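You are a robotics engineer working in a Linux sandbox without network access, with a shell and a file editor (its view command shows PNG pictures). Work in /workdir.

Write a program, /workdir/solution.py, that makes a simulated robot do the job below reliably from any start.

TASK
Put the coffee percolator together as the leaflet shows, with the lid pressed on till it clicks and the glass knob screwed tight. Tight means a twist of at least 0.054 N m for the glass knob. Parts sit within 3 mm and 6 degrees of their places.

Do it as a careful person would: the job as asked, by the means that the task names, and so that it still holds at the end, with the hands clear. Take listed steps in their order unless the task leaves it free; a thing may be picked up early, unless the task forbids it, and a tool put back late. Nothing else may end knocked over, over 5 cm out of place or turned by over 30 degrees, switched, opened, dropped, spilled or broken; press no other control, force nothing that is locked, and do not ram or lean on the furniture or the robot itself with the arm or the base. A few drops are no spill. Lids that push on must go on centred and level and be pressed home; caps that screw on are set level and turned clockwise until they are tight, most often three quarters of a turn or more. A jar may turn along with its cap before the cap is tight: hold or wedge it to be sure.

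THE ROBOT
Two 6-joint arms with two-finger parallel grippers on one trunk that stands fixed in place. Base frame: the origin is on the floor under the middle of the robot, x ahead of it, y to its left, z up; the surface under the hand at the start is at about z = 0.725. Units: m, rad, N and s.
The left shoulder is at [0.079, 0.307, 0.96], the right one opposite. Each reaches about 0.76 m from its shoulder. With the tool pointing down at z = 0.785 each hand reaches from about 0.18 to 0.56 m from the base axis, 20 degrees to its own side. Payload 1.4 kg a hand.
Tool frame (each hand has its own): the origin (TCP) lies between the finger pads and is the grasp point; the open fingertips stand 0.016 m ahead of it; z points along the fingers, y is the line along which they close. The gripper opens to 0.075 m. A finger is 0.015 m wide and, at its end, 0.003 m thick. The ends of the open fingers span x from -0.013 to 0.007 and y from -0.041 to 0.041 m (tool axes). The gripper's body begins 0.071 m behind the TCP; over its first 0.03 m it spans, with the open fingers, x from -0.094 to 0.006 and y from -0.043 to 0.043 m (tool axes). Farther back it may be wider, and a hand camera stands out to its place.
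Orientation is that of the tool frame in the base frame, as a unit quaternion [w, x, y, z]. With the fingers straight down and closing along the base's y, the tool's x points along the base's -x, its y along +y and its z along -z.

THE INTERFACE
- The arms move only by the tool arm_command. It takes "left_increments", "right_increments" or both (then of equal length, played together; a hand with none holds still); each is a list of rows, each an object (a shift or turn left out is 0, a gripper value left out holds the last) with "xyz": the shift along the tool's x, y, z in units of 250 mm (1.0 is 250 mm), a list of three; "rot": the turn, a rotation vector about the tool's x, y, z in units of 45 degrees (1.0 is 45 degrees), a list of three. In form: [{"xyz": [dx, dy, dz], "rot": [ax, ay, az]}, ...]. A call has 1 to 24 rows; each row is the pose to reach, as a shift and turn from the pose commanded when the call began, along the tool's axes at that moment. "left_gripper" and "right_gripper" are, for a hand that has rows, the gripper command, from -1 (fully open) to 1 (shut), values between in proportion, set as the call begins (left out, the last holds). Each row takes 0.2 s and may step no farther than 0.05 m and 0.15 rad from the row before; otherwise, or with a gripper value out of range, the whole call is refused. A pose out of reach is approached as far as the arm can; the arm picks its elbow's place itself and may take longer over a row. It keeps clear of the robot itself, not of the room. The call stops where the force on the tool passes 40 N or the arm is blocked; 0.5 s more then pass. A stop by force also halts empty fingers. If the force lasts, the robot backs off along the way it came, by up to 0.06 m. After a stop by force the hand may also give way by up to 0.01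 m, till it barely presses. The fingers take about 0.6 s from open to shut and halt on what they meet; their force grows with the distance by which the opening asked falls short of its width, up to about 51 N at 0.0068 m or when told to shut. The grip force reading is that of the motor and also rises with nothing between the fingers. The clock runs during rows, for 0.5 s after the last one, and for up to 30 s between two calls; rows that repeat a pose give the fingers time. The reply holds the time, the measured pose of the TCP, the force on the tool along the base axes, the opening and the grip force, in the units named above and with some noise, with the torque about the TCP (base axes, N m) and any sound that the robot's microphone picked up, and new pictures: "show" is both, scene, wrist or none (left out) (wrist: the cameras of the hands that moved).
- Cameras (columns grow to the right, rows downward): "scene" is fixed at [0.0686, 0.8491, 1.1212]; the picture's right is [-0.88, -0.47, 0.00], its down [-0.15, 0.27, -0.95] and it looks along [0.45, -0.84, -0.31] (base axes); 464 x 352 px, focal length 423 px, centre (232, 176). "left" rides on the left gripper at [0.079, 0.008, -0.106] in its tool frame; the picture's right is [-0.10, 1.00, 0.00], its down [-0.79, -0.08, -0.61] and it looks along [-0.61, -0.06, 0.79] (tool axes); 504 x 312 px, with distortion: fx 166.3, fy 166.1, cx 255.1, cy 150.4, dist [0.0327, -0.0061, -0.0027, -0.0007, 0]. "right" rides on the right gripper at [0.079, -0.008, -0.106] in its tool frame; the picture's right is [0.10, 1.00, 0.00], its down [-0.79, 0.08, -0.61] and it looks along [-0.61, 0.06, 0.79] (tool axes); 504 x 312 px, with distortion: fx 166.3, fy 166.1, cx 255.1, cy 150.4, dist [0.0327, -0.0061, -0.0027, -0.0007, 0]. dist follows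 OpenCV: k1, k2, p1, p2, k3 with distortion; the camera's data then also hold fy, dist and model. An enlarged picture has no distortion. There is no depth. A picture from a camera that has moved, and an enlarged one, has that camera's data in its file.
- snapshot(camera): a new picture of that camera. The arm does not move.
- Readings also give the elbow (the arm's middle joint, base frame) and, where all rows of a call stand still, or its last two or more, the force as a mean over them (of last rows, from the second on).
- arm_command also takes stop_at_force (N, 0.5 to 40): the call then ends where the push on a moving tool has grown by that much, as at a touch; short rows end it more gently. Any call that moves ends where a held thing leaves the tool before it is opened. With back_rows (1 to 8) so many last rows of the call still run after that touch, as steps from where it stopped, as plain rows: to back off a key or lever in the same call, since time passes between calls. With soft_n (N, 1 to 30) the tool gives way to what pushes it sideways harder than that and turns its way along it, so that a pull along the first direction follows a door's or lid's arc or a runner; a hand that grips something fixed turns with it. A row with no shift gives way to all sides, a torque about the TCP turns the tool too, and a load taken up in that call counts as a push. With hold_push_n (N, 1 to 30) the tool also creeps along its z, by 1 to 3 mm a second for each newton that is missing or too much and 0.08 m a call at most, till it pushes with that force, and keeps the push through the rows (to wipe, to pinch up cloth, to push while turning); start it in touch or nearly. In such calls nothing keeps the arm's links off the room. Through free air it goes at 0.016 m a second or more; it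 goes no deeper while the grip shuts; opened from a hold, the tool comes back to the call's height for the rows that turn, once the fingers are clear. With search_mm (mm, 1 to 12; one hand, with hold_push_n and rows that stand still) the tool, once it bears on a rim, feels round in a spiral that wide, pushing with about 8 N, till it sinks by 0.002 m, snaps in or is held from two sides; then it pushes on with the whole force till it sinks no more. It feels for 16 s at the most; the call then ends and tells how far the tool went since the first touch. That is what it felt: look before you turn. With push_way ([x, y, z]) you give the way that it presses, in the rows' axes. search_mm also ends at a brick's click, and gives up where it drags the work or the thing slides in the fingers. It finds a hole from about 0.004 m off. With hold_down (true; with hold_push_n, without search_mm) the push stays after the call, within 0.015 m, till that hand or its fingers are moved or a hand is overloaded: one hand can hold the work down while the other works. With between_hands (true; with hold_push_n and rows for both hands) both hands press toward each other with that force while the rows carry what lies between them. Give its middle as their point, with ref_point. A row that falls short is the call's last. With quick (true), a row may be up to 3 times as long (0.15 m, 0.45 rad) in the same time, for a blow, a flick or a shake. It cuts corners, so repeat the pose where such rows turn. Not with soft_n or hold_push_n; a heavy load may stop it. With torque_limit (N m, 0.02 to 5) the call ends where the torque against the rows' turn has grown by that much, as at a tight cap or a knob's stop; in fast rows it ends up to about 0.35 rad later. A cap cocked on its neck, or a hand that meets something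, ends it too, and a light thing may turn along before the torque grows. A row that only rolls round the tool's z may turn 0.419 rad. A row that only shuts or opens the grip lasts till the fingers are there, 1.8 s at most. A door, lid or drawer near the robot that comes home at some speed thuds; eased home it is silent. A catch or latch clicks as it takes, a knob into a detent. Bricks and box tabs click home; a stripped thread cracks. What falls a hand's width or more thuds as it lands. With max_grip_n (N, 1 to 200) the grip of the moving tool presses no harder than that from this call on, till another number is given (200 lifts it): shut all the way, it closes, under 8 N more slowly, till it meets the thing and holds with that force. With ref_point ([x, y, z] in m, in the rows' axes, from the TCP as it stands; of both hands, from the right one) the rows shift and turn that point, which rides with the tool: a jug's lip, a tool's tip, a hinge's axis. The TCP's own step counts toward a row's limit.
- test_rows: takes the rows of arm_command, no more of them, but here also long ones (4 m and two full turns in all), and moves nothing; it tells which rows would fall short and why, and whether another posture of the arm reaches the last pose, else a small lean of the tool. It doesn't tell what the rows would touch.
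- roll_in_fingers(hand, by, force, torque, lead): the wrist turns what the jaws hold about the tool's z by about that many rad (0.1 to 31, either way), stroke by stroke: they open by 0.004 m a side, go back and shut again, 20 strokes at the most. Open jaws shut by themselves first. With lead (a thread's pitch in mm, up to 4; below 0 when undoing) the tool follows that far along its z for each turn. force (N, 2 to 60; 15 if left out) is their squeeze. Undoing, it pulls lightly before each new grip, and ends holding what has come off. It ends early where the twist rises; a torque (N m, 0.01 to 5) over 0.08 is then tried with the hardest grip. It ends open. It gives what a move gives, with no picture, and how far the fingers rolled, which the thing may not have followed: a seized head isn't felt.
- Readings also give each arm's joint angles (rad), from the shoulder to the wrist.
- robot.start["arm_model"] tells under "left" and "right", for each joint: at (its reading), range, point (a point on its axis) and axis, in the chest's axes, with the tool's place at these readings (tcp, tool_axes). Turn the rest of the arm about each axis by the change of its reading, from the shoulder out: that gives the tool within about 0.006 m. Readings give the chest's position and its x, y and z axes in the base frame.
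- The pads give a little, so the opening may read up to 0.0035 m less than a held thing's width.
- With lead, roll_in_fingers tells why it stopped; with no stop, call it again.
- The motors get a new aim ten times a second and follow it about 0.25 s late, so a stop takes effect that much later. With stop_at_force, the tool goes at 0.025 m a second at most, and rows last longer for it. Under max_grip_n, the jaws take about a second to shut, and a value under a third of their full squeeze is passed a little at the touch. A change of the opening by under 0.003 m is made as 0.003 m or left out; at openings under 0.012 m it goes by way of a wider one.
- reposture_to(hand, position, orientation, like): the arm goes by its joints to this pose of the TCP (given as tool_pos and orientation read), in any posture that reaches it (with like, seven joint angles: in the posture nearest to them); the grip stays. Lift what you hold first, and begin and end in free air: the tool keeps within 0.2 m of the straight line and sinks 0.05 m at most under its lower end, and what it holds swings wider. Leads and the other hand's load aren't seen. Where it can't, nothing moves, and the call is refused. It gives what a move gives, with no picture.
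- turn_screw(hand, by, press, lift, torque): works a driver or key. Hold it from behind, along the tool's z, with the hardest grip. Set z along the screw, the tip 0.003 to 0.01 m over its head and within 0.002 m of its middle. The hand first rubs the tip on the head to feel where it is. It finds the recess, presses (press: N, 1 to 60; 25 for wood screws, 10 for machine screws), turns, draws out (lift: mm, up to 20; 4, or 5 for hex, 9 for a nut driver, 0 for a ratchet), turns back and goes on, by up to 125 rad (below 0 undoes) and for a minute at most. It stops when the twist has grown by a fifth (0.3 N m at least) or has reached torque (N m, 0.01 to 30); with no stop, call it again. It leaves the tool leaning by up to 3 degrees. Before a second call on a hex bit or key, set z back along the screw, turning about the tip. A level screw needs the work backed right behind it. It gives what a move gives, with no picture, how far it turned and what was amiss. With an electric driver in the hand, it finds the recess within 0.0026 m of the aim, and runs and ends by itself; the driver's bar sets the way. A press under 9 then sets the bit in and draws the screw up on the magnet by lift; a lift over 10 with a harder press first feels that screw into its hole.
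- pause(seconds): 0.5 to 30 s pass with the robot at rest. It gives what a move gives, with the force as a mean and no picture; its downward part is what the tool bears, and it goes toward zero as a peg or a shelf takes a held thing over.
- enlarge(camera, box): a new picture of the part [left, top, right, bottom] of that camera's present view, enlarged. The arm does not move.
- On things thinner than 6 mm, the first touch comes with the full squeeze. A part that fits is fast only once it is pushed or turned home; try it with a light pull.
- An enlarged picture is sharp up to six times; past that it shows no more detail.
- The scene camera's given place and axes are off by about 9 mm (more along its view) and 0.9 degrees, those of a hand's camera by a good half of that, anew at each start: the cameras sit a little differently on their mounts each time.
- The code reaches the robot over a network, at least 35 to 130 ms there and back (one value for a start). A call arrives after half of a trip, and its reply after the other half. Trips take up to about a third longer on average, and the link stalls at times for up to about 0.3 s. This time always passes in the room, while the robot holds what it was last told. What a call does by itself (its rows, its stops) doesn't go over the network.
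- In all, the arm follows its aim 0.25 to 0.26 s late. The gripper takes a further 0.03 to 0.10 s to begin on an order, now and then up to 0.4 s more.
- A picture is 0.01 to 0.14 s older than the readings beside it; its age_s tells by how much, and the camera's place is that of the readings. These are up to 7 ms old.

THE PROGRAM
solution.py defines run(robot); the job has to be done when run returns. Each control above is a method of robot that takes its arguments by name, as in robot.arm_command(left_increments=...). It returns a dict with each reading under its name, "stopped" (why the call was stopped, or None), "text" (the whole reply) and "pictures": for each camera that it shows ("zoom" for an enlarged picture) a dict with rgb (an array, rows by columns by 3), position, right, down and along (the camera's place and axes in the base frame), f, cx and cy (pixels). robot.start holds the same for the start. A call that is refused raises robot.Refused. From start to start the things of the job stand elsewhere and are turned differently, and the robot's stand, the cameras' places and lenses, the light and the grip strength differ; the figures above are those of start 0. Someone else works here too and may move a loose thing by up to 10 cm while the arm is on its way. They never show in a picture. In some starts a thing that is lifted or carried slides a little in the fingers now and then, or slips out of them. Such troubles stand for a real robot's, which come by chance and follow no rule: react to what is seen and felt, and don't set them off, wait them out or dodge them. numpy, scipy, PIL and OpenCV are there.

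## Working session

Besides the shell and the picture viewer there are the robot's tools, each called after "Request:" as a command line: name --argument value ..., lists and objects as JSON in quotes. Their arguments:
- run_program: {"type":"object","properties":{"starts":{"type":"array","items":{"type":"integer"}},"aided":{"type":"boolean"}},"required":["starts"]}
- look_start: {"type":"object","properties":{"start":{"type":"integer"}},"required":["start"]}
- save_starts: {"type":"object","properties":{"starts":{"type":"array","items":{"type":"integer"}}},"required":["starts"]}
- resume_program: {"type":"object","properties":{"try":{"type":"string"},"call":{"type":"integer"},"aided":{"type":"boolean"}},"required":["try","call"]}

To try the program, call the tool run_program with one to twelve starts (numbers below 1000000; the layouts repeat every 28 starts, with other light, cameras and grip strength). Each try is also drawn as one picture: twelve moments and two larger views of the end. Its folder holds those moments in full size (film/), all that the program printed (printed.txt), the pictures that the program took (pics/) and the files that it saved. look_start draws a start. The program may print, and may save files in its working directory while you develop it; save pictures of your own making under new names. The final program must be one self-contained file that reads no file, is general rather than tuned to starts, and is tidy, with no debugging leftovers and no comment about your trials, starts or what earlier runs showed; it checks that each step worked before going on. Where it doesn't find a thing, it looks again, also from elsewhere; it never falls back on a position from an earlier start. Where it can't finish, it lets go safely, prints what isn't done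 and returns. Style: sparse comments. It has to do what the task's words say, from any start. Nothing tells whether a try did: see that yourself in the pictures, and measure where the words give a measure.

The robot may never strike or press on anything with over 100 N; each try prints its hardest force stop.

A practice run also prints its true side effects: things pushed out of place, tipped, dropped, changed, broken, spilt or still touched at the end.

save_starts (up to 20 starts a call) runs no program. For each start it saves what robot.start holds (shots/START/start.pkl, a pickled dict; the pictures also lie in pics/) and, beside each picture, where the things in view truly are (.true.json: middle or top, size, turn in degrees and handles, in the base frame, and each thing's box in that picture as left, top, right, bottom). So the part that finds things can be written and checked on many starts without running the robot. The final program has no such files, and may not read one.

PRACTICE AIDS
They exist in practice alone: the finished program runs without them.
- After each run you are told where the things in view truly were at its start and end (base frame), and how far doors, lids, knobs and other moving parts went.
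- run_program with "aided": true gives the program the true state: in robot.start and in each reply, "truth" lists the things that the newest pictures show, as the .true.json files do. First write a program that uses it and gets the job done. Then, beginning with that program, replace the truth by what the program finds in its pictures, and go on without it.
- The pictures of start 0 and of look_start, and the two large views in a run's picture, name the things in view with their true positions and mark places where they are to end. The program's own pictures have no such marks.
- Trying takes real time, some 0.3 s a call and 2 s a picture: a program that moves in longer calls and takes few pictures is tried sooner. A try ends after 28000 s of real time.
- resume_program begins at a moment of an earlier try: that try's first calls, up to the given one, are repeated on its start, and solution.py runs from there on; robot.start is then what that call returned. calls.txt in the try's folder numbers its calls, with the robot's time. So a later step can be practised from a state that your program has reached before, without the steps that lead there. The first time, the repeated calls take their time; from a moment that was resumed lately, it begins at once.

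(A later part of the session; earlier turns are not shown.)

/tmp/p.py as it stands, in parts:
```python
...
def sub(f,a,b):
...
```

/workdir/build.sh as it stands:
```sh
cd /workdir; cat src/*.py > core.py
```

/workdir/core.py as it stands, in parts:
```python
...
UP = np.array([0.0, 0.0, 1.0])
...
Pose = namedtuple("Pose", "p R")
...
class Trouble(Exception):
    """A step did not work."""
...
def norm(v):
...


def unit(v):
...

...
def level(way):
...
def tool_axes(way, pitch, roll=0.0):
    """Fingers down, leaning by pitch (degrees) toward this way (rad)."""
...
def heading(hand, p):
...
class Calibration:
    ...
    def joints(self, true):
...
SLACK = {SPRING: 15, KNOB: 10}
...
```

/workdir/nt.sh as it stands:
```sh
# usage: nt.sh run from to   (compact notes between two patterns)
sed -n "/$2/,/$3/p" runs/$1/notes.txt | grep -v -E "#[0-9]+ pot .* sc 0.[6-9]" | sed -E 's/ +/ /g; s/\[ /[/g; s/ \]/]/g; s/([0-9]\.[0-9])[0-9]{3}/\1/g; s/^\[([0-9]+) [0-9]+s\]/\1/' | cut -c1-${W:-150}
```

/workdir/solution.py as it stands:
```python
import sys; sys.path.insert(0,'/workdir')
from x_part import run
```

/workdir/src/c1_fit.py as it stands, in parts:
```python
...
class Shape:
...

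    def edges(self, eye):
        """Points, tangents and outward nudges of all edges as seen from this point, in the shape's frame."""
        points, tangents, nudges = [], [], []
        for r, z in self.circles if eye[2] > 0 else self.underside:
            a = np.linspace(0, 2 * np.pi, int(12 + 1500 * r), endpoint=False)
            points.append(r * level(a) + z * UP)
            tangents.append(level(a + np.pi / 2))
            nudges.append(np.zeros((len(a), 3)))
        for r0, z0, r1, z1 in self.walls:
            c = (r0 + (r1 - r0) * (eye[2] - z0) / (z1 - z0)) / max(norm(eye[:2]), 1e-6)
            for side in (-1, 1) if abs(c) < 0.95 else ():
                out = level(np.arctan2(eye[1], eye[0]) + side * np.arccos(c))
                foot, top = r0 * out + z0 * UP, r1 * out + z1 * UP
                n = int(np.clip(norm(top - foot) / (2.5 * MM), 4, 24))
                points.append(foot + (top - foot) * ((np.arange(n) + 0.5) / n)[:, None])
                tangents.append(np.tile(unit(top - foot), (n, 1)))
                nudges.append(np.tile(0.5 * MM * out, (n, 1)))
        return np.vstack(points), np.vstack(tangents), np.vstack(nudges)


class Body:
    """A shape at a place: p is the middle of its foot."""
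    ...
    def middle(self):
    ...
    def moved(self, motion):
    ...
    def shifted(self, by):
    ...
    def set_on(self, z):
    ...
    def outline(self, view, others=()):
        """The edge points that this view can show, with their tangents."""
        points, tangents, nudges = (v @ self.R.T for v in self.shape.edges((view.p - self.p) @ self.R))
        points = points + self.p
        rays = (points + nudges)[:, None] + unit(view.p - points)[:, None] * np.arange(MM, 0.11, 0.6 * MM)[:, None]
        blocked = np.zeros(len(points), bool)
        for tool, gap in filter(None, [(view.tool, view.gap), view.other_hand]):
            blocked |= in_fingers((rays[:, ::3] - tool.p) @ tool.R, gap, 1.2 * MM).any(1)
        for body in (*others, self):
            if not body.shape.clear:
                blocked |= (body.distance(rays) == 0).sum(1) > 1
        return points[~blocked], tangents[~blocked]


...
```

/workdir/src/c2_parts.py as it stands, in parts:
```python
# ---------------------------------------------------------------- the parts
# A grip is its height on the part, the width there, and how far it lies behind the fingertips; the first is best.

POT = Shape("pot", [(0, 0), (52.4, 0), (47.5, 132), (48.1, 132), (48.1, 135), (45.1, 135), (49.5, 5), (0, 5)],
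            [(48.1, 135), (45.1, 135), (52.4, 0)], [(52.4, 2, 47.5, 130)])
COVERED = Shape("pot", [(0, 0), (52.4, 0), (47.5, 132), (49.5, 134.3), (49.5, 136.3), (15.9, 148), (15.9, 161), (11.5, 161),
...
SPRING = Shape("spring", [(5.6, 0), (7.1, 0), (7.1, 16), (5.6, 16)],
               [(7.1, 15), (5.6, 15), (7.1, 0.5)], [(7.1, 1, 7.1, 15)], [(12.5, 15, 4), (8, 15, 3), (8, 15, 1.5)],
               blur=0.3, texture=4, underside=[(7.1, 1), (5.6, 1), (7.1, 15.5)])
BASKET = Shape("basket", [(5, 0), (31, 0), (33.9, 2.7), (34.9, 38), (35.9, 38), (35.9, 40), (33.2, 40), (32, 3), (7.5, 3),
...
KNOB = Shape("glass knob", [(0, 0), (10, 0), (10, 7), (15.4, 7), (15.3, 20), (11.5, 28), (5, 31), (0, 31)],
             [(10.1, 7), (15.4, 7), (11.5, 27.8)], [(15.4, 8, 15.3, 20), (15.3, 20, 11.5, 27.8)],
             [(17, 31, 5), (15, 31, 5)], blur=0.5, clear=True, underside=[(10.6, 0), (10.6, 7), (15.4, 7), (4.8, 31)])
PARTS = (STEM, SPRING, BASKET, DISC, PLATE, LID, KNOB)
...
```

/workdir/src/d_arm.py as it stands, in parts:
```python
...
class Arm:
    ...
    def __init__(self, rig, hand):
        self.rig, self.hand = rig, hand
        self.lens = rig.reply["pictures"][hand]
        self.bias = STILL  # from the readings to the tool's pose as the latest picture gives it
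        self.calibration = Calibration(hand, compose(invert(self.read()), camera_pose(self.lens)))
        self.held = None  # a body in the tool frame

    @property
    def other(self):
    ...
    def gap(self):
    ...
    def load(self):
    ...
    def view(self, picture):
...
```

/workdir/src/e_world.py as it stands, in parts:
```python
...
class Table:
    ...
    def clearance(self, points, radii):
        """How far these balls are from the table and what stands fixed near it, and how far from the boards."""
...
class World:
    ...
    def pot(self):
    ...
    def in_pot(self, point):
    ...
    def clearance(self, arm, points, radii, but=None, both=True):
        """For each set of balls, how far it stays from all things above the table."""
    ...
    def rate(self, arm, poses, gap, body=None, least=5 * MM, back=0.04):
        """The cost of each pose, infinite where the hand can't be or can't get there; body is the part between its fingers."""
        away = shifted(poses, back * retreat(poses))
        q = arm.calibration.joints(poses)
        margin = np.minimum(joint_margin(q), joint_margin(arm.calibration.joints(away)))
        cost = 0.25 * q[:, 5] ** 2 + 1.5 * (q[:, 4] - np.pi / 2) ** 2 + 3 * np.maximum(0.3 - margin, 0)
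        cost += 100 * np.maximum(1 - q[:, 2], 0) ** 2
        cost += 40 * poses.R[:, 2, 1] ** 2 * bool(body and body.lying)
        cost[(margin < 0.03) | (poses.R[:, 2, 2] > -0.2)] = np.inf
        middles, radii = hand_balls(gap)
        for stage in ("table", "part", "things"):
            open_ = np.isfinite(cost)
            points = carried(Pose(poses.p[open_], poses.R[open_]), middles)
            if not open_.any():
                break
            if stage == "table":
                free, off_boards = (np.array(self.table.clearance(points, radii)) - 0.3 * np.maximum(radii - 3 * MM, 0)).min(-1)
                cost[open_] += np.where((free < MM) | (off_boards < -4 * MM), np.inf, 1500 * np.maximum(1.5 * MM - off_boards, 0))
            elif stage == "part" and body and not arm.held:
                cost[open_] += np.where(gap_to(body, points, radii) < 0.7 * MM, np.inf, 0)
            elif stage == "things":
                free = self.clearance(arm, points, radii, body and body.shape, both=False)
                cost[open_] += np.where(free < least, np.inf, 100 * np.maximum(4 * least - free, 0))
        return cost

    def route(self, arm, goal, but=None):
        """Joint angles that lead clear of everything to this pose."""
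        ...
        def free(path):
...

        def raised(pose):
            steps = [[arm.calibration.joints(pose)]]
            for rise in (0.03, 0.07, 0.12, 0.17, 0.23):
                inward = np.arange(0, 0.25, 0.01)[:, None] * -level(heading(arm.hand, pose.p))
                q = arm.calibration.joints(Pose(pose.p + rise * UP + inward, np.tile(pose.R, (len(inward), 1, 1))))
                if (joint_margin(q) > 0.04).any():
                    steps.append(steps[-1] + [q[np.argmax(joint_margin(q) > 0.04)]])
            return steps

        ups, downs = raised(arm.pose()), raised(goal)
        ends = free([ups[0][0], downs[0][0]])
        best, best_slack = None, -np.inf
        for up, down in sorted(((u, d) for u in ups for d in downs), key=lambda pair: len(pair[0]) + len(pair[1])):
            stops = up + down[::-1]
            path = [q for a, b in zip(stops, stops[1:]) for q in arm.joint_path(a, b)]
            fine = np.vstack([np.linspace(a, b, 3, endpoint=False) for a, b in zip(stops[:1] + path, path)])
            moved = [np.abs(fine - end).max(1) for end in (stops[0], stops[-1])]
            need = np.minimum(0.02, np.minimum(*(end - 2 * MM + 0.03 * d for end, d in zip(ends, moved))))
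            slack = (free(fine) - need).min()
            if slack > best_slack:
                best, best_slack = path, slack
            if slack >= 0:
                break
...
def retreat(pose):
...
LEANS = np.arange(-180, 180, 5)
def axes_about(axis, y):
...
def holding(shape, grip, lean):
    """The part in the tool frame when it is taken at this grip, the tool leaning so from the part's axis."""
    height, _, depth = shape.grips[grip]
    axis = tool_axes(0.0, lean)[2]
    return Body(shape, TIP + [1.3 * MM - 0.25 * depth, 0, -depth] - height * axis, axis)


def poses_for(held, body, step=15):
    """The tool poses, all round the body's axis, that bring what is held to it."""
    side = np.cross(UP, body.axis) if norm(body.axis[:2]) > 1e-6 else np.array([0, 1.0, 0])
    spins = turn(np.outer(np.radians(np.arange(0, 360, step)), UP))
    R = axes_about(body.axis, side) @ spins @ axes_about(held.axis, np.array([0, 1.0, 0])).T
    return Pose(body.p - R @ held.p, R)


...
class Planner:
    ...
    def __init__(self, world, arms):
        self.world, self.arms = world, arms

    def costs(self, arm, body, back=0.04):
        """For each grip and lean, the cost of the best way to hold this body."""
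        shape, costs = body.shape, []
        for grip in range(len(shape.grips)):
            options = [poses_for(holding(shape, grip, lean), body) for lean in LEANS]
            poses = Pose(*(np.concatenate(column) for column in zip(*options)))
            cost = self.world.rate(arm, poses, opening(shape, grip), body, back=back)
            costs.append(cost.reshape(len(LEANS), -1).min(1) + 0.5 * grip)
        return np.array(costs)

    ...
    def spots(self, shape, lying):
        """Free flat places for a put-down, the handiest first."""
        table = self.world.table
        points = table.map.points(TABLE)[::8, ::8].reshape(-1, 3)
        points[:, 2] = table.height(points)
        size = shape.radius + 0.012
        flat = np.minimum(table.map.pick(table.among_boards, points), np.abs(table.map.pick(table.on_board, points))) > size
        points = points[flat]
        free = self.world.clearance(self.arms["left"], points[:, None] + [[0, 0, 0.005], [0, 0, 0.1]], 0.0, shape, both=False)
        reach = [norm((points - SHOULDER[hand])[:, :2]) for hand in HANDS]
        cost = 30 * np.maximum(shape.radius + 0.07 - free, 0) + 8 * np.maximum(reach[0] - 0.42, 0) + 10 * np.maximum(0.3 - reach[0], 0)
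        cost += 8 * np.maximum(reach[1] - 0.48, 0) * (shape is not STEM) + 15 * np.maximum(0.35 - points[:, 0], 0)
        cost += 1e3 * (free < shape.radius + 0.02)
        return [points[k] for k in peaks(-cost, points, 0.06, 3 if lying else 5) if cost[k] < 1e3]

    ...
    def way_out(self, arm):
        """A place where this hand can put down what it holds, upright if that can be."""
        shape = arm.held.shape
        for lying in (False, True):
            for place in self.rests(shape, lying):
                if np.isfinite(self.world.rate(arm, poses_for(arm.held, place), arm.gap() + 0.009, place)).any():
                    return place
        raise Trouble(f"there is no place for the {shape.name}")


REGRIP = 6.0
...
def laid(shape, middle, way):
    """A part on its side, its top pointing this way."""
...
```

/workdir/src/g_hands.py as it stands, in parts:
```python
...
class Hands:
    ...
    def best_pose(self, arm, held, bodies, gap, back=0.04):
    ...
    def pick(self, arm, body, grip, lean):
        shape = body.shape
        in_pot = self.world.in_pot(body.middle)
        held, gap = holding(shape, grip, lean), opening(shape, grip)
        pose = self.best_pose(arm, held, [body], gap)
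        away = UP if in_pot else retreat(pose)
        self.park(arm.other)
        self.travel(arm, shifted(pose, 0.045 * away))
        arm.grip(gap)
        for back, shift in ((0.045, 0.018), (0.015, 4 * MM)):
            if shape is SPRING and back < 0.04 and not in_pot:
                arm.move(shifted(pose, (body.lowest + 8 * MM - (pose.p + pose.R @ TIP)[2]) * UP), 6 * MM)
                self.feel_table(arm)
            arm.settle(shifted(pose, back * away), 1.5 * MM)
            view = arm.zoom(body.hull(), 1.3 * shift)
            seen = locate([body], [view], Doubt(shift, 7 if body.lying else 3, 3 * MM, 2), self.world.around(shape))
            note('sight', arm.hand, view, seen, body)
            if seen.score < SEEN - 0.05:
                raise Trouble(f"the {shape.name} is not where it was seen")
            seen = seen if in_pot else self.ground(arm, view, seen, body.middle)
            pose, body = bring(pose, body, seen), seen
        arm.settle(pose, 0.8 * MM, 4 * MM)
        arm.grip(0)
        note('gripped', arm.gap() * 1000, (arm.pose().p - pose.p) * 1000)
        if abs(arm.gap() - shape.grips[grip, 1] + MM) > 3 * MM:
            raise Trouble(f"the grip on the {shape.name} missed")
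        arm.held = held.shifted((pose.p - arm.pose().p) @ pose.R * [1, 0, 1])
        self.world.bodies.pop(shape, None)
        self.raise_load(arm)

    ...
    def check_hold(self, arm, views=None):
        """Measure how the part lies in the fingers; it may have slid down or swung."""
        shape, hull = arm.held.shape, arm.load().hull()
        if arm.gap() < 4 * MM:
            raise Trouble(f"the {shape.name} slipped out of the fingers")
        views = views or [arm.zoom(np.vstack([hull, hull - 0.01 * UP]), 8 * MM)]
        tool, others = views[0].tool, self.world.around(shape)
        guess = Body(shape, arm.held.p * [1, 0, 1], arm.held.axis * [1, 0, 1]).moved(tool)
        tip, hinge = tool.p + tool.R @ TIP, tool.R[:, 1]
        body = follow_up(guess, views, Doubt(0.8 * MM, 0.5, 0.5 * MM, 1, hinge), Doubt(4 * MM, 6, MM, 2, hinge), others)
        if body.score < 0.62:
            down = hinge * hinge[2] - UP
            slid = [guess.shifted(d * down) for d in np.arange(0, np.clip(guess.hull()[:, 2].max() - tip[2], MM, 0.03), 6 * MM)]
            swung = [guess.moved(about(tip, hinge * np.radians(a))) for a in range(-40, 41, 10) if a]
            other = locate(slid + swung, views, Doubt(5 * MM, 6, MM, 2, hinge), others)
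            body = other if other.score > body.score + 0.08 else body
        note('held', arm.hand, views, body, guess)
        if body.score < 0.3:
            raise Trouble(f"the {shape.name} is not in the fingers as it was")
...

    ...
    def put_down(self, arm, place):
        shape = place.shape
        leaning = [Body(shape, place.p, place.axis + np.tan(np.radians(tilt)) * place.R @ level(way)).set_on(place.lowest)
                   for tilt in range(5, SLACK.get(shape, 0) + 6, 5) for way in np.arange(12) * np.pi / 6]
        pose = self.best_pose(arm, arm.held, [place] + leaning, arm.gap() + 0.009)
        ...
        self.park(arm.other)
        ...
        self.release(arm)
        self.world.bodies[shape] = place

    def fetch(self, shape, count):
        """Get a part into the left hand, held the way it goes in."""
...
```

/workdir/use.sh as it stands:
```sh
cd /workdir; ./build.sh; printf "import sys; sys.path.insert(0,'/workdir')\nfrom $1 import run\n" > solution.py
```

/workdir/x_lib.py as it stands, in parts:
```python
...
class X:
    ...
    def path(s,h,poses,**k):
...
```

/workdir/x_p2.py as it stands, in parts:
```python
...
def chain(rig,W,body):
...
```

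```bash
cd /workdir && cat > /tmp/e1.py <<'E'
import sys; sys.path.insert(0,'/tmp')
from p import sub
f='src/c1_fit.py'
sub(f,'''    def edges(self, eye):''','''    def from_above(self, eye):
        """Whether this eye sees the upper edges; a clear shape then shows those inside it as well."""
        return eye[2] > 0.35 * self.clear * norm(eye)

    def edges(self, eye):''')
sub(f,"self.circles if eye[2] > 0 else self.underside","self.circles if self.from_above(eye) else self.underside")
sub(f,'''        points, tangents, nudges = (v @ self.R.T for v in self.shape.edges((view.p - self.p) @ self.R))
''','''        eye = (view.p - self.p) @ self.R
        points, tangents, nudges = (v @ self.R.T for v in self.shape.edges(eye))
''')
sub(f,'''            if not body.shape.clear:
''','''            if not body.shape.clear or (body is self and not self.shape.from_above(eye)):
''')
f='src/c2_parts.py'
sub(f,'''             [(10.1, 7), (15.4, 7), (11.5, 27.8)], [(15.4, 8, 15.3, 20), (15.3, 20, 11.5, 27.8)],
             [(17, 31, 5), (15, 31, 5)], blur=0.5, clear=True, underside=[(10.6, 0), (10.6, 7), (15.4, 7), (4.8, 31)])''',
'''             [(10.1, 7), (15.2, 7), (11.4, 27.8)],
             [(10.4, 1, 10.4, 6.5), (15.2, 8, 15.1, 20), (15.1, 20, 11.4, 27.8), (11.4, 27.8, 4.8, 31)],
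             [(17, 31, 5), (15, 31, 5), (ENDWISE, 31, 5)], blur=0.5, clear=True,
             underside=[(10.2, 0.3), (15.2, 7), (11.4, 27.8), (4.8, 31)])''')
sub(f,"(8, 15, 1.5)],\n","(8, 15, 1.5), (ENDWISE, 16.5, 3)],\n")
sub(f,"the first is best.\n\n","the first is best.\n\nENDWISE = -1  # in place of a height: the part is gripped by its two ends\n")
f='src/e_world.py'
sub(f,'''    height, _, depth = shape.grips[grip]
    axis = tool_axes(0.0, lean)[2]
''','''    height, _, depth = shape.grips[grip]
    height, axis = (shape.height / 2, np.eye(3)[1]) if height < 0 else (height, tool_axes(0.0, lean)[2])
''')
sub(f,"axes_about(held.axis, np.array([0, 1.0, 0])).T","axes_about(held.axis, np.eye(3)[0 if endwise(held) else 1]).T")
sub(f,'''def poses_for(held''','''def endwise(held):
    return abs(held.axis[1]) > 0.7


def between_pads(held):
    """The held part set square between the pads."""
    axis = unit(held.axis * ([0, 1, 0] if endwise(held) else [1, 0, 1]))
    return Body(held.shape, held.middle * [1, 0, 1] - axis * held.shape.height / 2, axis)


def poses_for(held''')
sub(f,'''cost.reshape(len(LEANS), -1).min(1) + 0.5 * grip)''','''cost.reshape(len(LEANS), -1).min(1) + 0.5 * grip + REGRIP * (shape.grips[grip, 0] < 0))''')
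# approach clearance
sub(f,'''np.inf, 100 * np.maximum(4 * least - free, 0))
''','''np.inf, 100 * np.maximum(4 * least - free, 0))
                if back and not self.in_pot(body.middle):
                    cost[open_] += 400 * np.maximum(least - self.clearance(arm, points + 0.05 * UP, radii, body.shape, both=False), 0)
''')
sub(f,'''        def raised(pose):
            steps = [[arm.calibration.joints(pose)]]
            for rise in (0.03, 0.07, 0.12, 0.17, 0.23):
                inward = np.arange(0, 0.25, 0.01)[:, None] * -level(heading(arm.hand, pose.p))
                q = arm.calibration.joints(Pose(pose.p + rise * UP + inward, np.tile(pose.R, (len(inward), 1, 1))))
''','''        def raised(pose, berth):
            steps, aside = [[arm.calibration.joints(pose)]], berth * unit((pose.p - self.pot.p) * [1, 1, 0])
            for rise in (0.03, 0.07, 0.12, 0.17, 0.23):
                inward = np.arange(0, 0.25, 0.01)[:, None] * -level(heading(arm.hand, pose.p))
                q = arm.calibration.joints(Pose(pose.p + rise * UP + aside + inward, np.tile(pose.R, (len(inward), 1, 1))))
''')
sub(f,'''        ups, downs = raised(arm.pose()), raised(goal)
        ends = free([ups[0][0], downs[0][0]])
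        best, best_slack = None, -np.inf
        for up, down in sorted(((u, d) for u in ups for d in downs), key=lambda pair: len(pair[0]) + len(pair[1])):
            stops = up + down[::-1]
''','''        ends = free([arm.calibration.joints(pose) for pose in (arm.pose(), goal)])
        best, best_slack = None, -np.inf
        ways = [sorted((up + down[::-1] for up in raised(arm.pose(), a) for down in raised(goal, b)), key=len)
                for a, b in ((0, 0), (0, 0.03), (0.03, 0), (0.04, 0.04))]
        for stops in sum(ways, []):
''')
sub(f,'''        self.world, self.arms = world, arms
''','''        self.world, self.arms = world, arms
        self.shunned = []  # where a put-down went wrong
''')
sub(f,'''        cost += 1e3 * (free < shape.radius + 0.02)
''','''        cost += 1e3 * (free < shape.radius + 0.02) + sum(2 * (norm(points - spot) < 0.05) for spot in self.shunned)
''')
sub(f,'''        """A place where this hand can put down what it holds, upright if that can be."""''','''        """A place where this hand can put down what it holds: upright if that can be, at worst where it was taken."""''')
sub(f,'''        raise Trouble(f"there is no place for the {shape.name}")
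''','''        return arm.taken
''')
f='src/d_arm.py'
sub(f,'''        self.held = None  # a body in the tool frame
''','''        self.held = None  # a body in the tool frame
        self.taken = None  # the same where it was picked up
''')
f='src/g_hands.py'
sub(f,'''        arm.held = held.shifted((pose.p - arm.pose().p) @ pose.R * [1, 0, 1])
''','''        arm.held, arm.taken = held.shifted((pose.p - arm.pose().p) @ pose.R * [1, 0, 1]), body
''')
sub(f,"guess = Body(shape, arm.held.p * [1, 0, 1], arm.held.axis * [1, 0, 1]).moved(tool)","guess = between_pads(arm.held).moved(tool)")
sub(f,'''        shape = place.shape
        leaning''','''        shape = place.shape
        self.planner.shunned.append(place.middle)
        leaning''')
sub(f,'''        self.world.bodies[shape] = place
''','''        self.world.bodies[shape] = place
        self.planner.shunned.pop()
''')
E
python3 /tmp/e1.py && ./build.sh && export OMP_NUM_THREADS=1 && cat > x_r2.py <<'E'
from x_p2 import *
from x_run import *
P=builtins.print
for n,shape in (('s11',SPRING),('k3',KNOB)):
    J,_=pickle.load(open(f'/tmp/rp/ck_{n}.pkl','rb')); JOB[0]=J; W=J.world
    if n=='k3':
        a=J.right; b=a.load().set_on(.725); b=b.shifted(np.array([.24,-.014,b.middle[2]])-b.middle)
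        place=laid(KNOB,np.array([.352,-.016,.725]),np.radians(30))
        pose=J.best_pose(a,a.held,[place],a.gap()+.009); t=time.time(); P(len(W.route(a,shifted(pose, 0.04 * retreat(pose)))),time.time()-t)
        a.held=None
    else: b=W.bodies[SPRING]
    P(n,b.middle,b.axis); chain(J.rig,W,b)
E
timeout 500 python3 x_r2.py
```

```text
s11 [ 0.6237 -0.0438  0.7322] [-0.0174  0.9997  0.0175]
    11s right grip 3 lean -180 pitch 45 q [0.46 1.12 1.2  0.06 1.29 0.31] cost 9.7 (array([0.391, 0.036, 0.732]), array([-0.87, -0.5 ,  0.  ]))
    2s right grip 0 lean -55 pitch 35 q [ 0.82  0.7   2.   -0.16  1.42  0.22] cost 0.0 (array([ 0.368, -0.128,  0.733]), array([0., 0., 1.]))
    0s left grip 0 lean 20 pitch 20 q [-0.9   1.04  1.14  0.64  1.5   0.04] cost 0.0 NoneTraceback (most recent call last):
  File "/workdir/x_r2.py", line 9, in <module>
    pose=J.best_pose(a,a.held,[place],a.gap()+.009); t=time.time(); P(len(W.route(a,shifted(pose, 0.04 * retreat(pose)))),time.time()-t)
  File "/workdir/core.py", line 1429, in best_pose
    raise Trouble(f"there is no free pose for the {held.shape.name}")
core.Trouble: there is no free pose for the glass knob
```

```bash
cd /workdir && export OMP_NUM_THREADS=1 && cat > x_r2.py <<'E'
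from x_p2 import *
from x_run import *
P=builtins.print
J,_=pickle.load(open(f'/tmp/rp/ck_k3.pkl','rb')); JOB[0]=J; W=J.world; shape=KNOB
a=J.right; b=a.load().set_on(.725); b=b.shifted(np.array([.24,-.014,b.middle[2]])-b.middle)
place=laid(KNOB,np.array([.352,-.016,.725]),np.radians(30))
leaning = [Body(shape, place.p, place.axis + np.tan(np.radians(tilt)) * place.R @ level(way)).set_on(place.lowest)
                   for tilt in range(5, SLACK.get(shape, 0) + 6, 5) for way in np.arange(12) * np.pi / 6]
pose=J.best_pose(a,a.held,[place]+leaning,a.gap()+.009); t=time.time(); P(pose.p,len(W.route(a,shifted(pose, 0.04 * retreat(pose)))),time.time()-t)
a.held=None
P(b.middle,b.axis); chain(J.rig,W,b)
E
timeout 500 python3 x_r2.py; timeout 400 python3 x_p2.py 0:knob 6:spring 1:stem 12:stem 2>&1 | tail -40
```

```text
[ 0.3452 -0.0186  0.7492] 24 2.607391595840454
[ 0.24   -0.014   0.7405] [-0.0011  0.0082 -1.    ]
    8s left grip 0 lean 145 pitch 35 q [-0.79  1.25  1.02  1.33  1.22 -0.58] cost 2.1 (array([0.392, 0.205, 0.74 ]), array([ 0.5 , -0.87,  0.  ]))
    1s left grip 0 lean 60 pitch 30 q [-0.45  1.25  0.97  1.37  1.8   0.55] cost 1.7 (array([0.352, 0.256, 0.733]), array([0., 0., 1.]))
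    0s left grip 0 lean 20 pitch 20 q [-0.12  0.33  2.43 -0.02  1.55  0.12] cost 0.0 None
Traceback (most recent call last):
  File "/workdir/x_p2.py", line 25, in <module>
    s,n=a.split(':'); rig,W,L,T=setup(s); shape=SH[n]; lead=L[shape][0]
                                ~~~~~^^^
  File "/workdir/x_p2.py", line 6, in setup
    rig,vs=dataset(f'runs/007_start{s}'); sv=[v for v in vs if v.tag=='survey'][:16]
           ~~~~~~~^^^^^^^^^^^^^^^^^^^^^^
  File "/workdir/x_data.py", line 9, in dataset
    L=load(run); rig=Rig(Fake(L[0][2])); out=[]; truth={}
  File "/workdir/x_dev.py", line 19, in load
    f=open(run+'/log.pkl','rb'); L=[]
FileNotFoundError: [Errno 2] No such file or directory: 'runs/007_start0/log.pkl'
```

```bash
cd /workdir && ./use.sh x_full
```

```text
(no output)
```

Request:
run_program --starts '[9,8,2,3,11,0]' --aided true

```text
start 9: the program ran to its end; ended at 931 s after 617 calls; force stops 0; side effects: none; picture: runs/024_start9/film.png
truly, at the start (base frame, m): percolator pot middle [0.519, 0.12, 0.792], turned 74.0 degrees; pump stem middle [0.429, 0.321, 0.804], turned -116.0 degrees; basket spring middle [0.363, -0.086, 0.741], turned -128.0 degrees; grounds basket middle [0.43, 0.445, 0.753], turned -175.0 degrees; filter disc middle [0.536, -0.252, 0.736], turned -4.0 degrees; spreader plate middle [0.55, 0.402, 0.742], turned -63.0 degrees; percolator lid middle [0.538, -0.135, 0.749], turned -105.0 degrees; glass knob middle [0.299, -0.161, 0.748], turned 85.0 degrees; teal prep board middle [0.412, -0.148, 0.729], turned -82.0 degrees; blue prep board middle [0.462, 0.354, 0.729], turned -91.0 degrees; yellow beaker middle [0.535, -0.4, 0.769], turned -90.0 degrees
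truly, at the end (base frame, m): percolator pot middle [0.52, 0.118, 0.792], turned 64.0 degrees; spreader plate middle [0.519, 0.116, 0.849], turned -106.0 degrees; percolator lid middle [0.519, 0.115, 0.87], turned -57.0 degrees; glass knob middle [0.519, 0.115, 0.895], turned 105.0 degrees; blue prep board middle [0.462, 0.354, 0.729], turned -91.0 degrees; yellow beaker middle [0.535, -0.4, 0.769], turned -90.0 degrees; teal prep board middle [0.412, -0.148, 0.729], turned -82.0 degrees; yellow beaker lid middle [0.525, -0.505, 0.735], turned -90.0 degrees; green beaker middle [0.63, -0.355, 0.769], turned -90.0 degrees; green beaker lid middle [0.525, -0.6, 0.735], turned -90.0 degrees
done
calls 617 troubles 1

start 8: the program ran to its end; ended at 809 s after 552 calls; force stops 0; side effects: none; picture: runs/024_start8/film.png
truly, at the start (base frame, m): percolator pot middle [0.458, 0.106, 0.792], turned 31.0 degrees; pump stem middle [0.598, 0.285, 0.804], turned -140.0 degrees; basket spring middle [0.593, -0.266, 0.741], turned -13.0 degrees; grounds basket middle [0.343, 0.261, 0.751], turned 180.0 degrees; filter disc middle [0.384, -0.113, 0.738], turned -160.0 degrees; spreader plate middle [0.463, 0.472, 0.742], turned 109.0 degrees; percolator lid middle [0.62, -0.18, 0.749], turned 0.0 degrees; glass knob middle [0.336, -0.211, 0.748], turned -76.0 degrees; teal prep board middle [0.477, -0.17, 0.729], turned -86.0 degrees; blue prep board middle [0.494, 0.37, 0.729], turned -83.0 degrees; yellow beaker middle [0.585, -0.4, 0.769], turned -90.0 degrees
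truly, at the end (base frame, m): percolator pot middle [0.46, 0.104, 0.792], turned 22.0 degrees; pump stem middle [0.456, 0.103, 0.8], turned -177.0 degrees; spreader plate middle [0.456, 0.103, 0.849], turned 53.0 degrees; percolator lid middle [0.457, 0.103, 0.87], turned 20.0 degrees; glass knob middle [0.457, 0.103, 0.895], turned -55.0 degrees; blue prep board middle [0.494, 0.37, 0.729], turned -83.0 degrees; teal prep board middle [0.477, -0.17, 0.729], turned -86.0 degrees; yellow beaker middle [0.585, -0.4, 0.769], turned -90.0 degrees; yellow beaker lid middle [0.575, -0.505, 0.735], turned -90.0 degrees
done
calls 552 troubles 0

start 2: the program ran to its end; ended at 1105 s after 700 calls; force stops 0; side effects: none; picture: runs/024_start2/film.png
truly, at the start (base frame, m): percolator pot middle [0.541, 0.194, 0.792], turned -77.0 degrees; pump stem middle [0.507, 0.42, 0.804], turned 99.0 degrees; basket spring middle [0.294, 0.012, 0.733], turned 47.0 degrees; grounds basket middle [0.263, 0.347, 0.753], turned -177.0 degrees; filter disc middle [0.453, -0.15, 0.738], turned -55.0 degrees; spreader plate middle [0.346, 0.504, 0.742], turned 106.0 degrees; percolator lid middle [0.43, 0.002, 0.749], turned 88.0 degrees; glass knob middle [0.312, -0.134, 0.748], turned 151.0 degrees; teal prep board middle [0.444, -0.083, 0.729], turned -70.0 degrees; blue prep board middle [0.396, 0.431, 0.729], turned -87.0 degrees; yellow beaker middle [0.535, -0.35, 0.769], turned -90.0 degrees
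truly, at the end (base frame, m): percolator pot middle [0.541, 0.194, 0.792], turned -77.0 degrees; percolator lid middle [0.541, 0.197, 0.87], turned 122.0 degrees; glass knob middle [0.373, -0.197, 0.749], turned -91.0 degrees; blue prep board middle [0.396, 0.431, 0.729], turned -87.0 degrees; yellow beaker middle [0.535, -0.35, 0.769], turned -90.0 degrees; yellow beaker lid middle [0.525, -0.455, 0.735], turned -90.0 degrees; teal prep board middle [0.444, -0.083, 0.729], turned -70.0 degrees; green beaker lid middle [0.525, -0.55, 0.735], turned -90.0 degrees; green beaker middle [0.63, -0.305, 0.769], turned -90.0 degrees; purple beaker lid middle [0.525, -0.645, 0.735], turned -90.0 degrees
FAILED Trouble('the glass knob is not where it was seen')
calls 700 troubles 6

start 3: the program ran to its end; ended at 1344 s after 849 calls; force stops 0; side effects: none; picture: runs/024_start3/film.png
truly, at the start (base frame, m): percolator pot middle [0.325, 0.09, 0.792], turned 173.0 degrees; pump stem middle [0.484, 0.31, 0.804], turned -48.0 degrees; basket spring middle [0.228, -0.253, 0.741], turned -34.0 degrees; grounds basket middle [0.244, 0.314, 0.753], turned 23.0 degrees; filter disc middle [0.35, -0.276, 0.737], turned -172.0 degrees; spreader plate middle [0.37, 0.469, 0.74], turned 142.0 degrees; percolator lid middle [0.446, -0.101, 0.749], turned -117.0 degrees; glass knob middle [0.267, -0.006, 0.74], turned -30.0 degrees; blue prep board middle [0.361, 0.347, 0.729], turned -82.0 degrees; teal prep board middle [0.347, -0.16, 0.729], turned -85.0 degrees; yellow beaker middle [0.485, -0.4, 0.769], turned -90.0 degrees; green beaker middle [0.58, -0.355, 0.769], turned -90.0 degrees; yellow beaker lid middle [0.475, -0.505, 0.735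], turned -90.0 degrees
truly, at the end (base frame, m): percolator pot middle [0.325, 0.09, 0.792], turned 174.0 degrees; percolator lid middle [0.328, 0.09, 0.87], turned -120.0 degrees; glass knob middle [0.369, -0.083, 0.749], turned -137.0 degrees; blue prep board middle [0.361, 0.347, 0.729], turned -82.0 degrees; yellow beaker middle [0.485, -0.4, 0.769], turned -90.0 degrees; teal prep board middle [0.347, -0.16, 0.729], turned -85.0 degrees; yellow beaker lid middle [0.475, -0.505, 0.735], turned -90.0 degrees; green beaker middle [0.58, -0.355, 0.769], turned -90.0 degrees; green beaker lid middle [0.475, -0.6, 0.735], turned -90.0 degrees; purple beaker middle [0.675, -0.4, 0.769], turned -90.0 degrees
FAILED Trouble('the glass knob is not where it was seen')
calls 849 troubles 9

start 11: the program ran to its end; ended at 1458 s after 929 calls; force stops 0; side effects: none; picture: runs/024_start11/film.png
truly, at the start (base frame, m): percolator pot middle [0.515, 0.112, 0.792], turned 113.0 degrees; pump stem middle [0.661, 0.299, 0.804], turned 56.0 degrees; basket spring middle [0.637, -0.049, 0.732], turned -179.0 degrees; grounds basket middle [0.524, 0.456, 0.753], turned 105.0 degrees; filter disc middle [0.558, -0.25, 0.738], turned -143.0 degrees; spreader plate middle [0.658, 0.418, 0.742], turned -59.0 degrees; percolator lid middle [0.529, -0.13, 0.749], turned 49.0 degrees; glass knob middle [0.373, -0.248, 0.748], turned -90.0 degrees; blue prep board middle [0.555, 0.367, 0.729], turned -93.0 degrees
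truly, at the end (base frame, m): percolator pot middle [0.515, 0.112, 0.792], turned 113.0 degrees; percolator lid middle [0.516, 0.109, 0.87], turned 73.0 degrees; glass knob middle [0.375, -0.26, 0.748], turned -106.0 degrees; teal prep board middle [0.51, -0.197, 0.729], turned -82.0 degrees; blue prep board middle [0.555, 0.367, 0.729], turned -93.0 degrees; yellow beaker middle [0.635, -0.4, 0.769], turned -90.0 degrees; yellow beaker lid middle [0.625, -0.505, 0.735], turned -90.0 degrees
FAILED Trouble('the grip on the glass knob missed')
calls 929 troubles 7

start 0: the program ran to its end; ended at 1128 s after 761 calls; force stops 1, the hardest at 42 N; side effects: none; picture: runs/024_start0/film.png
truly, at the start (base frame, m): percolator pot middle [0.386, 0.041, 0.792], turned -59.0 degrees; pump stem middle [0.524, 0.245, 0.804], turned -127.0 degrees; basket spring middle [0.374, -0.177, 0.741], turned 126.0 degrees; grounds basket middle [0.39, 0.214, 0.753], turned -170.0 degrees; filter disc middle [0.32, -0.242, 0.738], turned -110.0 degrees; spreader plate middle [0.443, 0.411, 0.742], turned 158.0 degrees; percolator lid middle [0.518, -0.178, 0.749], turned 102.0 degrees; glass knob middle [0.452, -0.366, 0.74], turned -108.0 degrees; blue prep board middle [0.438, 0.32, 0.729], turned -83.0 degrees; teal prep board middle [0.433, -0.205, 0.729], turned -92.0 degrees; yellow beaker middle [0.535, -0.45, 0.769], turned -90.0 degrees
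truly, at the end (base frame, m): percolator pot middle [0.385, 0.043, 0.792], turned -60.0 degrees; percolator lid middle [0.384, 0.045, 0.87], turned 100.0 degrees; glass knob middle [0.368, -0.134, 0.749], turned -121.0 degrees; blue prep board middle [0.438, 0.32, 0.729], turned -83.0 degrees; teal prep board middle [0.433, -0.205, 0.729], turned -92.0 degrees; yellow beaker middle [0.535, -0.45, 0.769], turned -90.0 degrees; yellow beaker lid middle [0.525, -0.555, 0.735], turned -90.0 degrees; green beaker middle [0.63, -0.405, 0.769], turned -90.0 degrees
FAILED Trouble('the grip on the glass knob missed')
calls 761 troubles 6
```

```bash
cd /workdir; for s in 11 0; do echo "--- $s"; W=130 ./nt.sh 024_start$s "===== knob" "XXXX" | head -48; done
```

```text
--- 11
590 ===== knob
594 #190 examine right knob sc 0.59 d [15.5 -1.9 7.] da 0.8 tilt 0.8 [0.59 0.49 0.46]
597 #191 examine right knob sc 0.68 d [16.1 -3.4 8.6] da 0.7 tilt 0.7 [0.68 0.47 0.49]
597 offset [-10. 6. 0.] 4.0
597 plan left 0 50 (array([0.384, -0.048, 0.725]), array([0., 0., 1.]))
603 #192 sight left knob sc 0.59 d [-10.2 -0. -9.] da 1.2 tilt 1.2
605 #193 sight left knob sc 0.57 d [-0.5 -0.2 -3.2] da 3.3 tilt 3.3
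607 gripped 0.0 [-0.6 -0.2 0.2]
607 TROUBLE the grip on the glass knob missed
638 #194 stock pot [0.512 0.107] knob [0.762 -0.176]
642 #195 examine right knob sc 0.31 d [2.1 6.8 0.5] da 90.8 tilt 90.8 [0.29 0.24 0.31]
645 #196 examine right knob sc 0.32 d [-7.3 6. 3.4] da 90.7 tilt 90.7 [0.25 0.23 0.32]
648 #197 examine right knob sc 0.62 d [4.9 4.4 1.] da 0.6 tilt 0.6 [0.62 0.47 0.49]
651 #198 examine right knob sc 0.64 d [5.5 3.8 0.6] da 0.3 tilt 0.3 [0.64 0.55 0.42]
651 offset [0. 0. 0.] 10.001
651 plan left 0 50 (array([0.384, -0.048, 0.725]), array([0., 0., 1.]))
658 #199 sight left knob sc 0.54 d [-3. -9.6 -9.7] da 1.0 tilt 1.0
661 #200 sight left knob sc 0.49 d [4.5 1.8 0.5] da 1.4 tilt 1.4
665 gripped 0.0 [0.3 -0.48 0.6]
665 TROUBLE the grip on the glass knob missed
696 #201 stock pot [0.511 0.109] knob [0.372 -0.246]
700 #202 examine right knob sc 0.59 d [-1. -3.8 1.] da 0.4 tilt 0.4 [0.59 0.5 0.44]
703 #203 examine right knob sc 0.64 d [-0.9 -4. 0.3] da 0.5 tilt 0.5 [0.64 0.55 0.43]
703 offset [2. -4. 0.] 10.001
706 #204 examine right knob sc 0.34 d [3.3 1.3 0.9] da 89.3 tilt 89.3 [0.29 0.23 0.34]
709 #205 examine right knob sc 0.32 d [1.9 -1. -2.4] da 89.4 tilt 89.4 [0.24 0.27 0.32]
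713 #206 examine left knob sc 0.33 d [-12.4 -1.9 -0.6] da 4.6 tilt 4.6 [0.33 0.31 0.31]
716 #207 examine left knob sc 0.36 d [-5.4 -14.1 4.7] da 90.6 tilt 90.6 [0.33 0.36 0.36]
716 plan left 0 50 (array([0.384, -0.048, 0.725]), array([0., 0., 1.]))
721 #208 sight left knob sc 0.41 d [-15.5 -8.5 -4.9] da 3.1 tilt 3.1
724 #209 sight left knob sc 0.50 d [-4. -3.6 2.] da 2.7 tilt 2.7
729 gripped 0.0 [0.8 0.0 0.5]
729 TROUBLE the grip on the glass knob missed
760 #210 stock pot [0.513 0.108] knob [0.622 0.024]
765 #211 examine left knob sc 0.41 d [18. 5.4 3.8] da 88.2 tilt 88.2 [0.25 0.28 0.41]
769 #212 examine right knob sc 0.61 d [-1.7 -1.8 0.9] da 0.6 tilt 0.6 [0.61 0.51 0.45]
772 #213 examine right knob sc 0.62 d [-1.2 -1.9 0.3] da 0.4 tilt 0.4 [0.62 0.52 0.42]
772 offset [0. -4. 0.] 10.001
775 #214 examine right knob sc 0.36 d [31.6 -0.5 4.2] da 90.2 tilt 90.2 [0.26 0.3 0.36]
778 #215 examine right knob sc 0.38 d [35.1 11.3 5.7] da 90.6 tilt 90.6 [0.28 0.34 0.38]
778 plan left 0 50 (array([0.384, -0.048, 0.725]), array([0., 0., 1.]))
785 #216 sight left knob sc 0.57 d [-5. -7.9 -10.3] da 1.1 tilt 1.1
788 #217 sight left knob sc 0.53 d [-1. -5. 2.3] da 1.9 tilt 1.9
791 gripped 0.0 [-0.2 1.0 -1.5]
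791 TROUBLE the grip on the glass knob missed
822 #218 stock pot [0.511 0.108] knob [0.364 -0.248]
826 #219 examine right knob sc 0.59 d [4.1 3.1 0.8] da 0.6 tilt 0.6 [0.59 0.48 0.45]
829 #220 examine right knob sc 0.64 d [4.8 2.4 0.7] da 0.2 tilt 0.2 [0.64 0.51 0.45]
--- 0
450 ===== knob
454 #164 examine right knob sc 0.66 d [6.4 8.8 6.7] da 171.6 tilt 171.6 [0.33 0.66 0.49]
457 #165 examine right knob sc 0.59 d [6.3 6.9 8.4] da 178.7 tilt 178.7 [0.33 0.59 0.45]
457 offset [0. 0. 0.] -58.798
457 plan right 0 -130 (array([0.365, -0.136, 0.748]), array([-0.87, 0.5 , 0.]))
461 #166 sight right knob sc 0.62 d [-1.1 -7.1 8.4] da 0.8 tilt 179.2
464 #167 sight right knob sc 0.43 d [2.9 1.2 -0.8] da 1.5 tilt 178.5
467 TROUBLE stopped in row 1 (right hand): the force on the tool passed its limit at 42 N (the readings are from after the stop); 
497 #168 stock pot [0.369 0.05] knob [0.444 -0.368]
501 #169 examine right knob sc 0.63 d [-7.5 -2.4 0.7] da 176.4 tilt 176.4 [0.55 0.63 0.45]
504 #170 examine right knob sc 0.60 d [-8.3 -3.1 -0.5] da 178.3 tilt 178.3 [0.35 0.6 0.43]
504 offset [-2. 2. 0.] -50.0
508 #171 examine left knob sc 0.37 d [23.8 -4.2 -0.5] da 90.3 tilt 90.3 [0.24 0.27 0.37]
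511 #172 examine left knob sc 0.39 d [27. -2.4 0.6] da 90.4 tilt 90.4 [0.3 0.32 0.39]
511 plan right 0 -130 (array([0.365, -0.136, 0.748]), array([-0.87, 0.5 , 0.]))
516 #173 sight right knob sc 0.60 d [2.8 -0.9 1.2] da 0.5 tilt 179.5
518 #174 sight right knob sc 0.70 d [-2.6 -2.1 0.4] da 0.4 tilt 179.6
523 gripped 30.4 [0.1 -0.3 -0.3]
525 #175 held right knob sc 0.53 d [0.1 -0.3 0.1] da 0.1 tilt 179.7
527 #176 held right knob sc 0.71 d [0.1 -0.1 0.1] da 0.0 tilt 90.9
529 press 2 None [0.3 -0.1 0.7] [-1.9, -0.4, 5.0] None
529 put down [-2.8 1.2 4.1]
534 #177 examine right knob sc 0.59 d [-2.9 -2.7 3.] da 1.2 tilt 89.5 [0.26 0.32 0.59]
537 #178 examine right knob sc 0.75 d [-1.2 -4.4 2.5] da 1.2 tilt 88.8 [0.33 0.37 0.75]
537 offset [4. -4. 0.] 42.004
537 plan left 0 -40 (array([0.352, 0.24 , 0.733]), array([0., 0., 1.]))
543 #179 sight left knob sc 0.61 d [1. 4.3 -8.] da 2.9 tilt 88.4
546 #180 sight left knob sc 0.46 d [-5.9 -0.9 -0.] da 2.3 tilt 87.7
550 gripped 0.0 [-0.5 0.3 -0.9]
550 TROUBLE the grip on the glass knob missed
581 #181 stock pot [0.368 0.049] knob [0.358 -0.128]
585 #182 examine right knob sc 0.60 d [-1.8 -5.4 2.7] da 89.6 tilt 89.6 [0.28 0.35 0.6]
588 #183 examine right knob sc 0.76 d [-1.7 -7.4 2.6] da 88.7 tilt 88.7 [0.35 0.43 0.76]
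588 offset [4. -4. 0.] 42.004
588 plan left 0 -40 (array([0.352, 0.24 , 0.733]), array([0., 0., 1.]))
594 #184 sight left knob sc 0.61 d [-1.9 2.6 -8.] da 3.3 tilt 88.4
597 #185 sight left knob sc 0.45 d [-3.7 1.2 0.6] da 1.6 tilt 87.4
600 gripped 0.0 [0.2 -0.3 -0.5]
600 TROUBLE the grip on the glass knob missed
631 #186 stock pot [0.369 0.05] knob [0.354 -0.132]
635 #187 examine right knob sc 0.60 d [-3. 0.1 2.7] da 89.7 tilt 89.7 [0.26 0.31 0.6]
638 #188 examine right knob sc 0.75 d [-2.4 -1.7 2.4] da 88.8 tilt 88.8 [0.36 0.41 0.75]
638 offset [4. -4. 0.] 42.004
638 plan left 0 -40 (array([0.352, 0.24 , 0.733]), array([0., 0., 1.]))
643 #189 sight left knob sc 0.61 d [-1.4 4.1 -8.4] da 3.1 tilt 88.2
646 #190 sight left knob sc 0.46 d [-3.7 -0.5 0.9] da 1.3 tilt 87.4
651 gripped 0.0 [0.4 0.7 -0.0]
651 TROUBLE the grip on the glass knob missed
```

```bash
cd /workdir && a=runs/024_start11/ov; o=runs/024_start0/ov; python3 mont.py /tmp/m.png 4 0.8 $a/190* $a/191* $a/192* $a/193* $o/164* $o/165* $o/166* $o/167* $o/177* $o/178* $o/179* $o/180*
```

```text
(no output)
```

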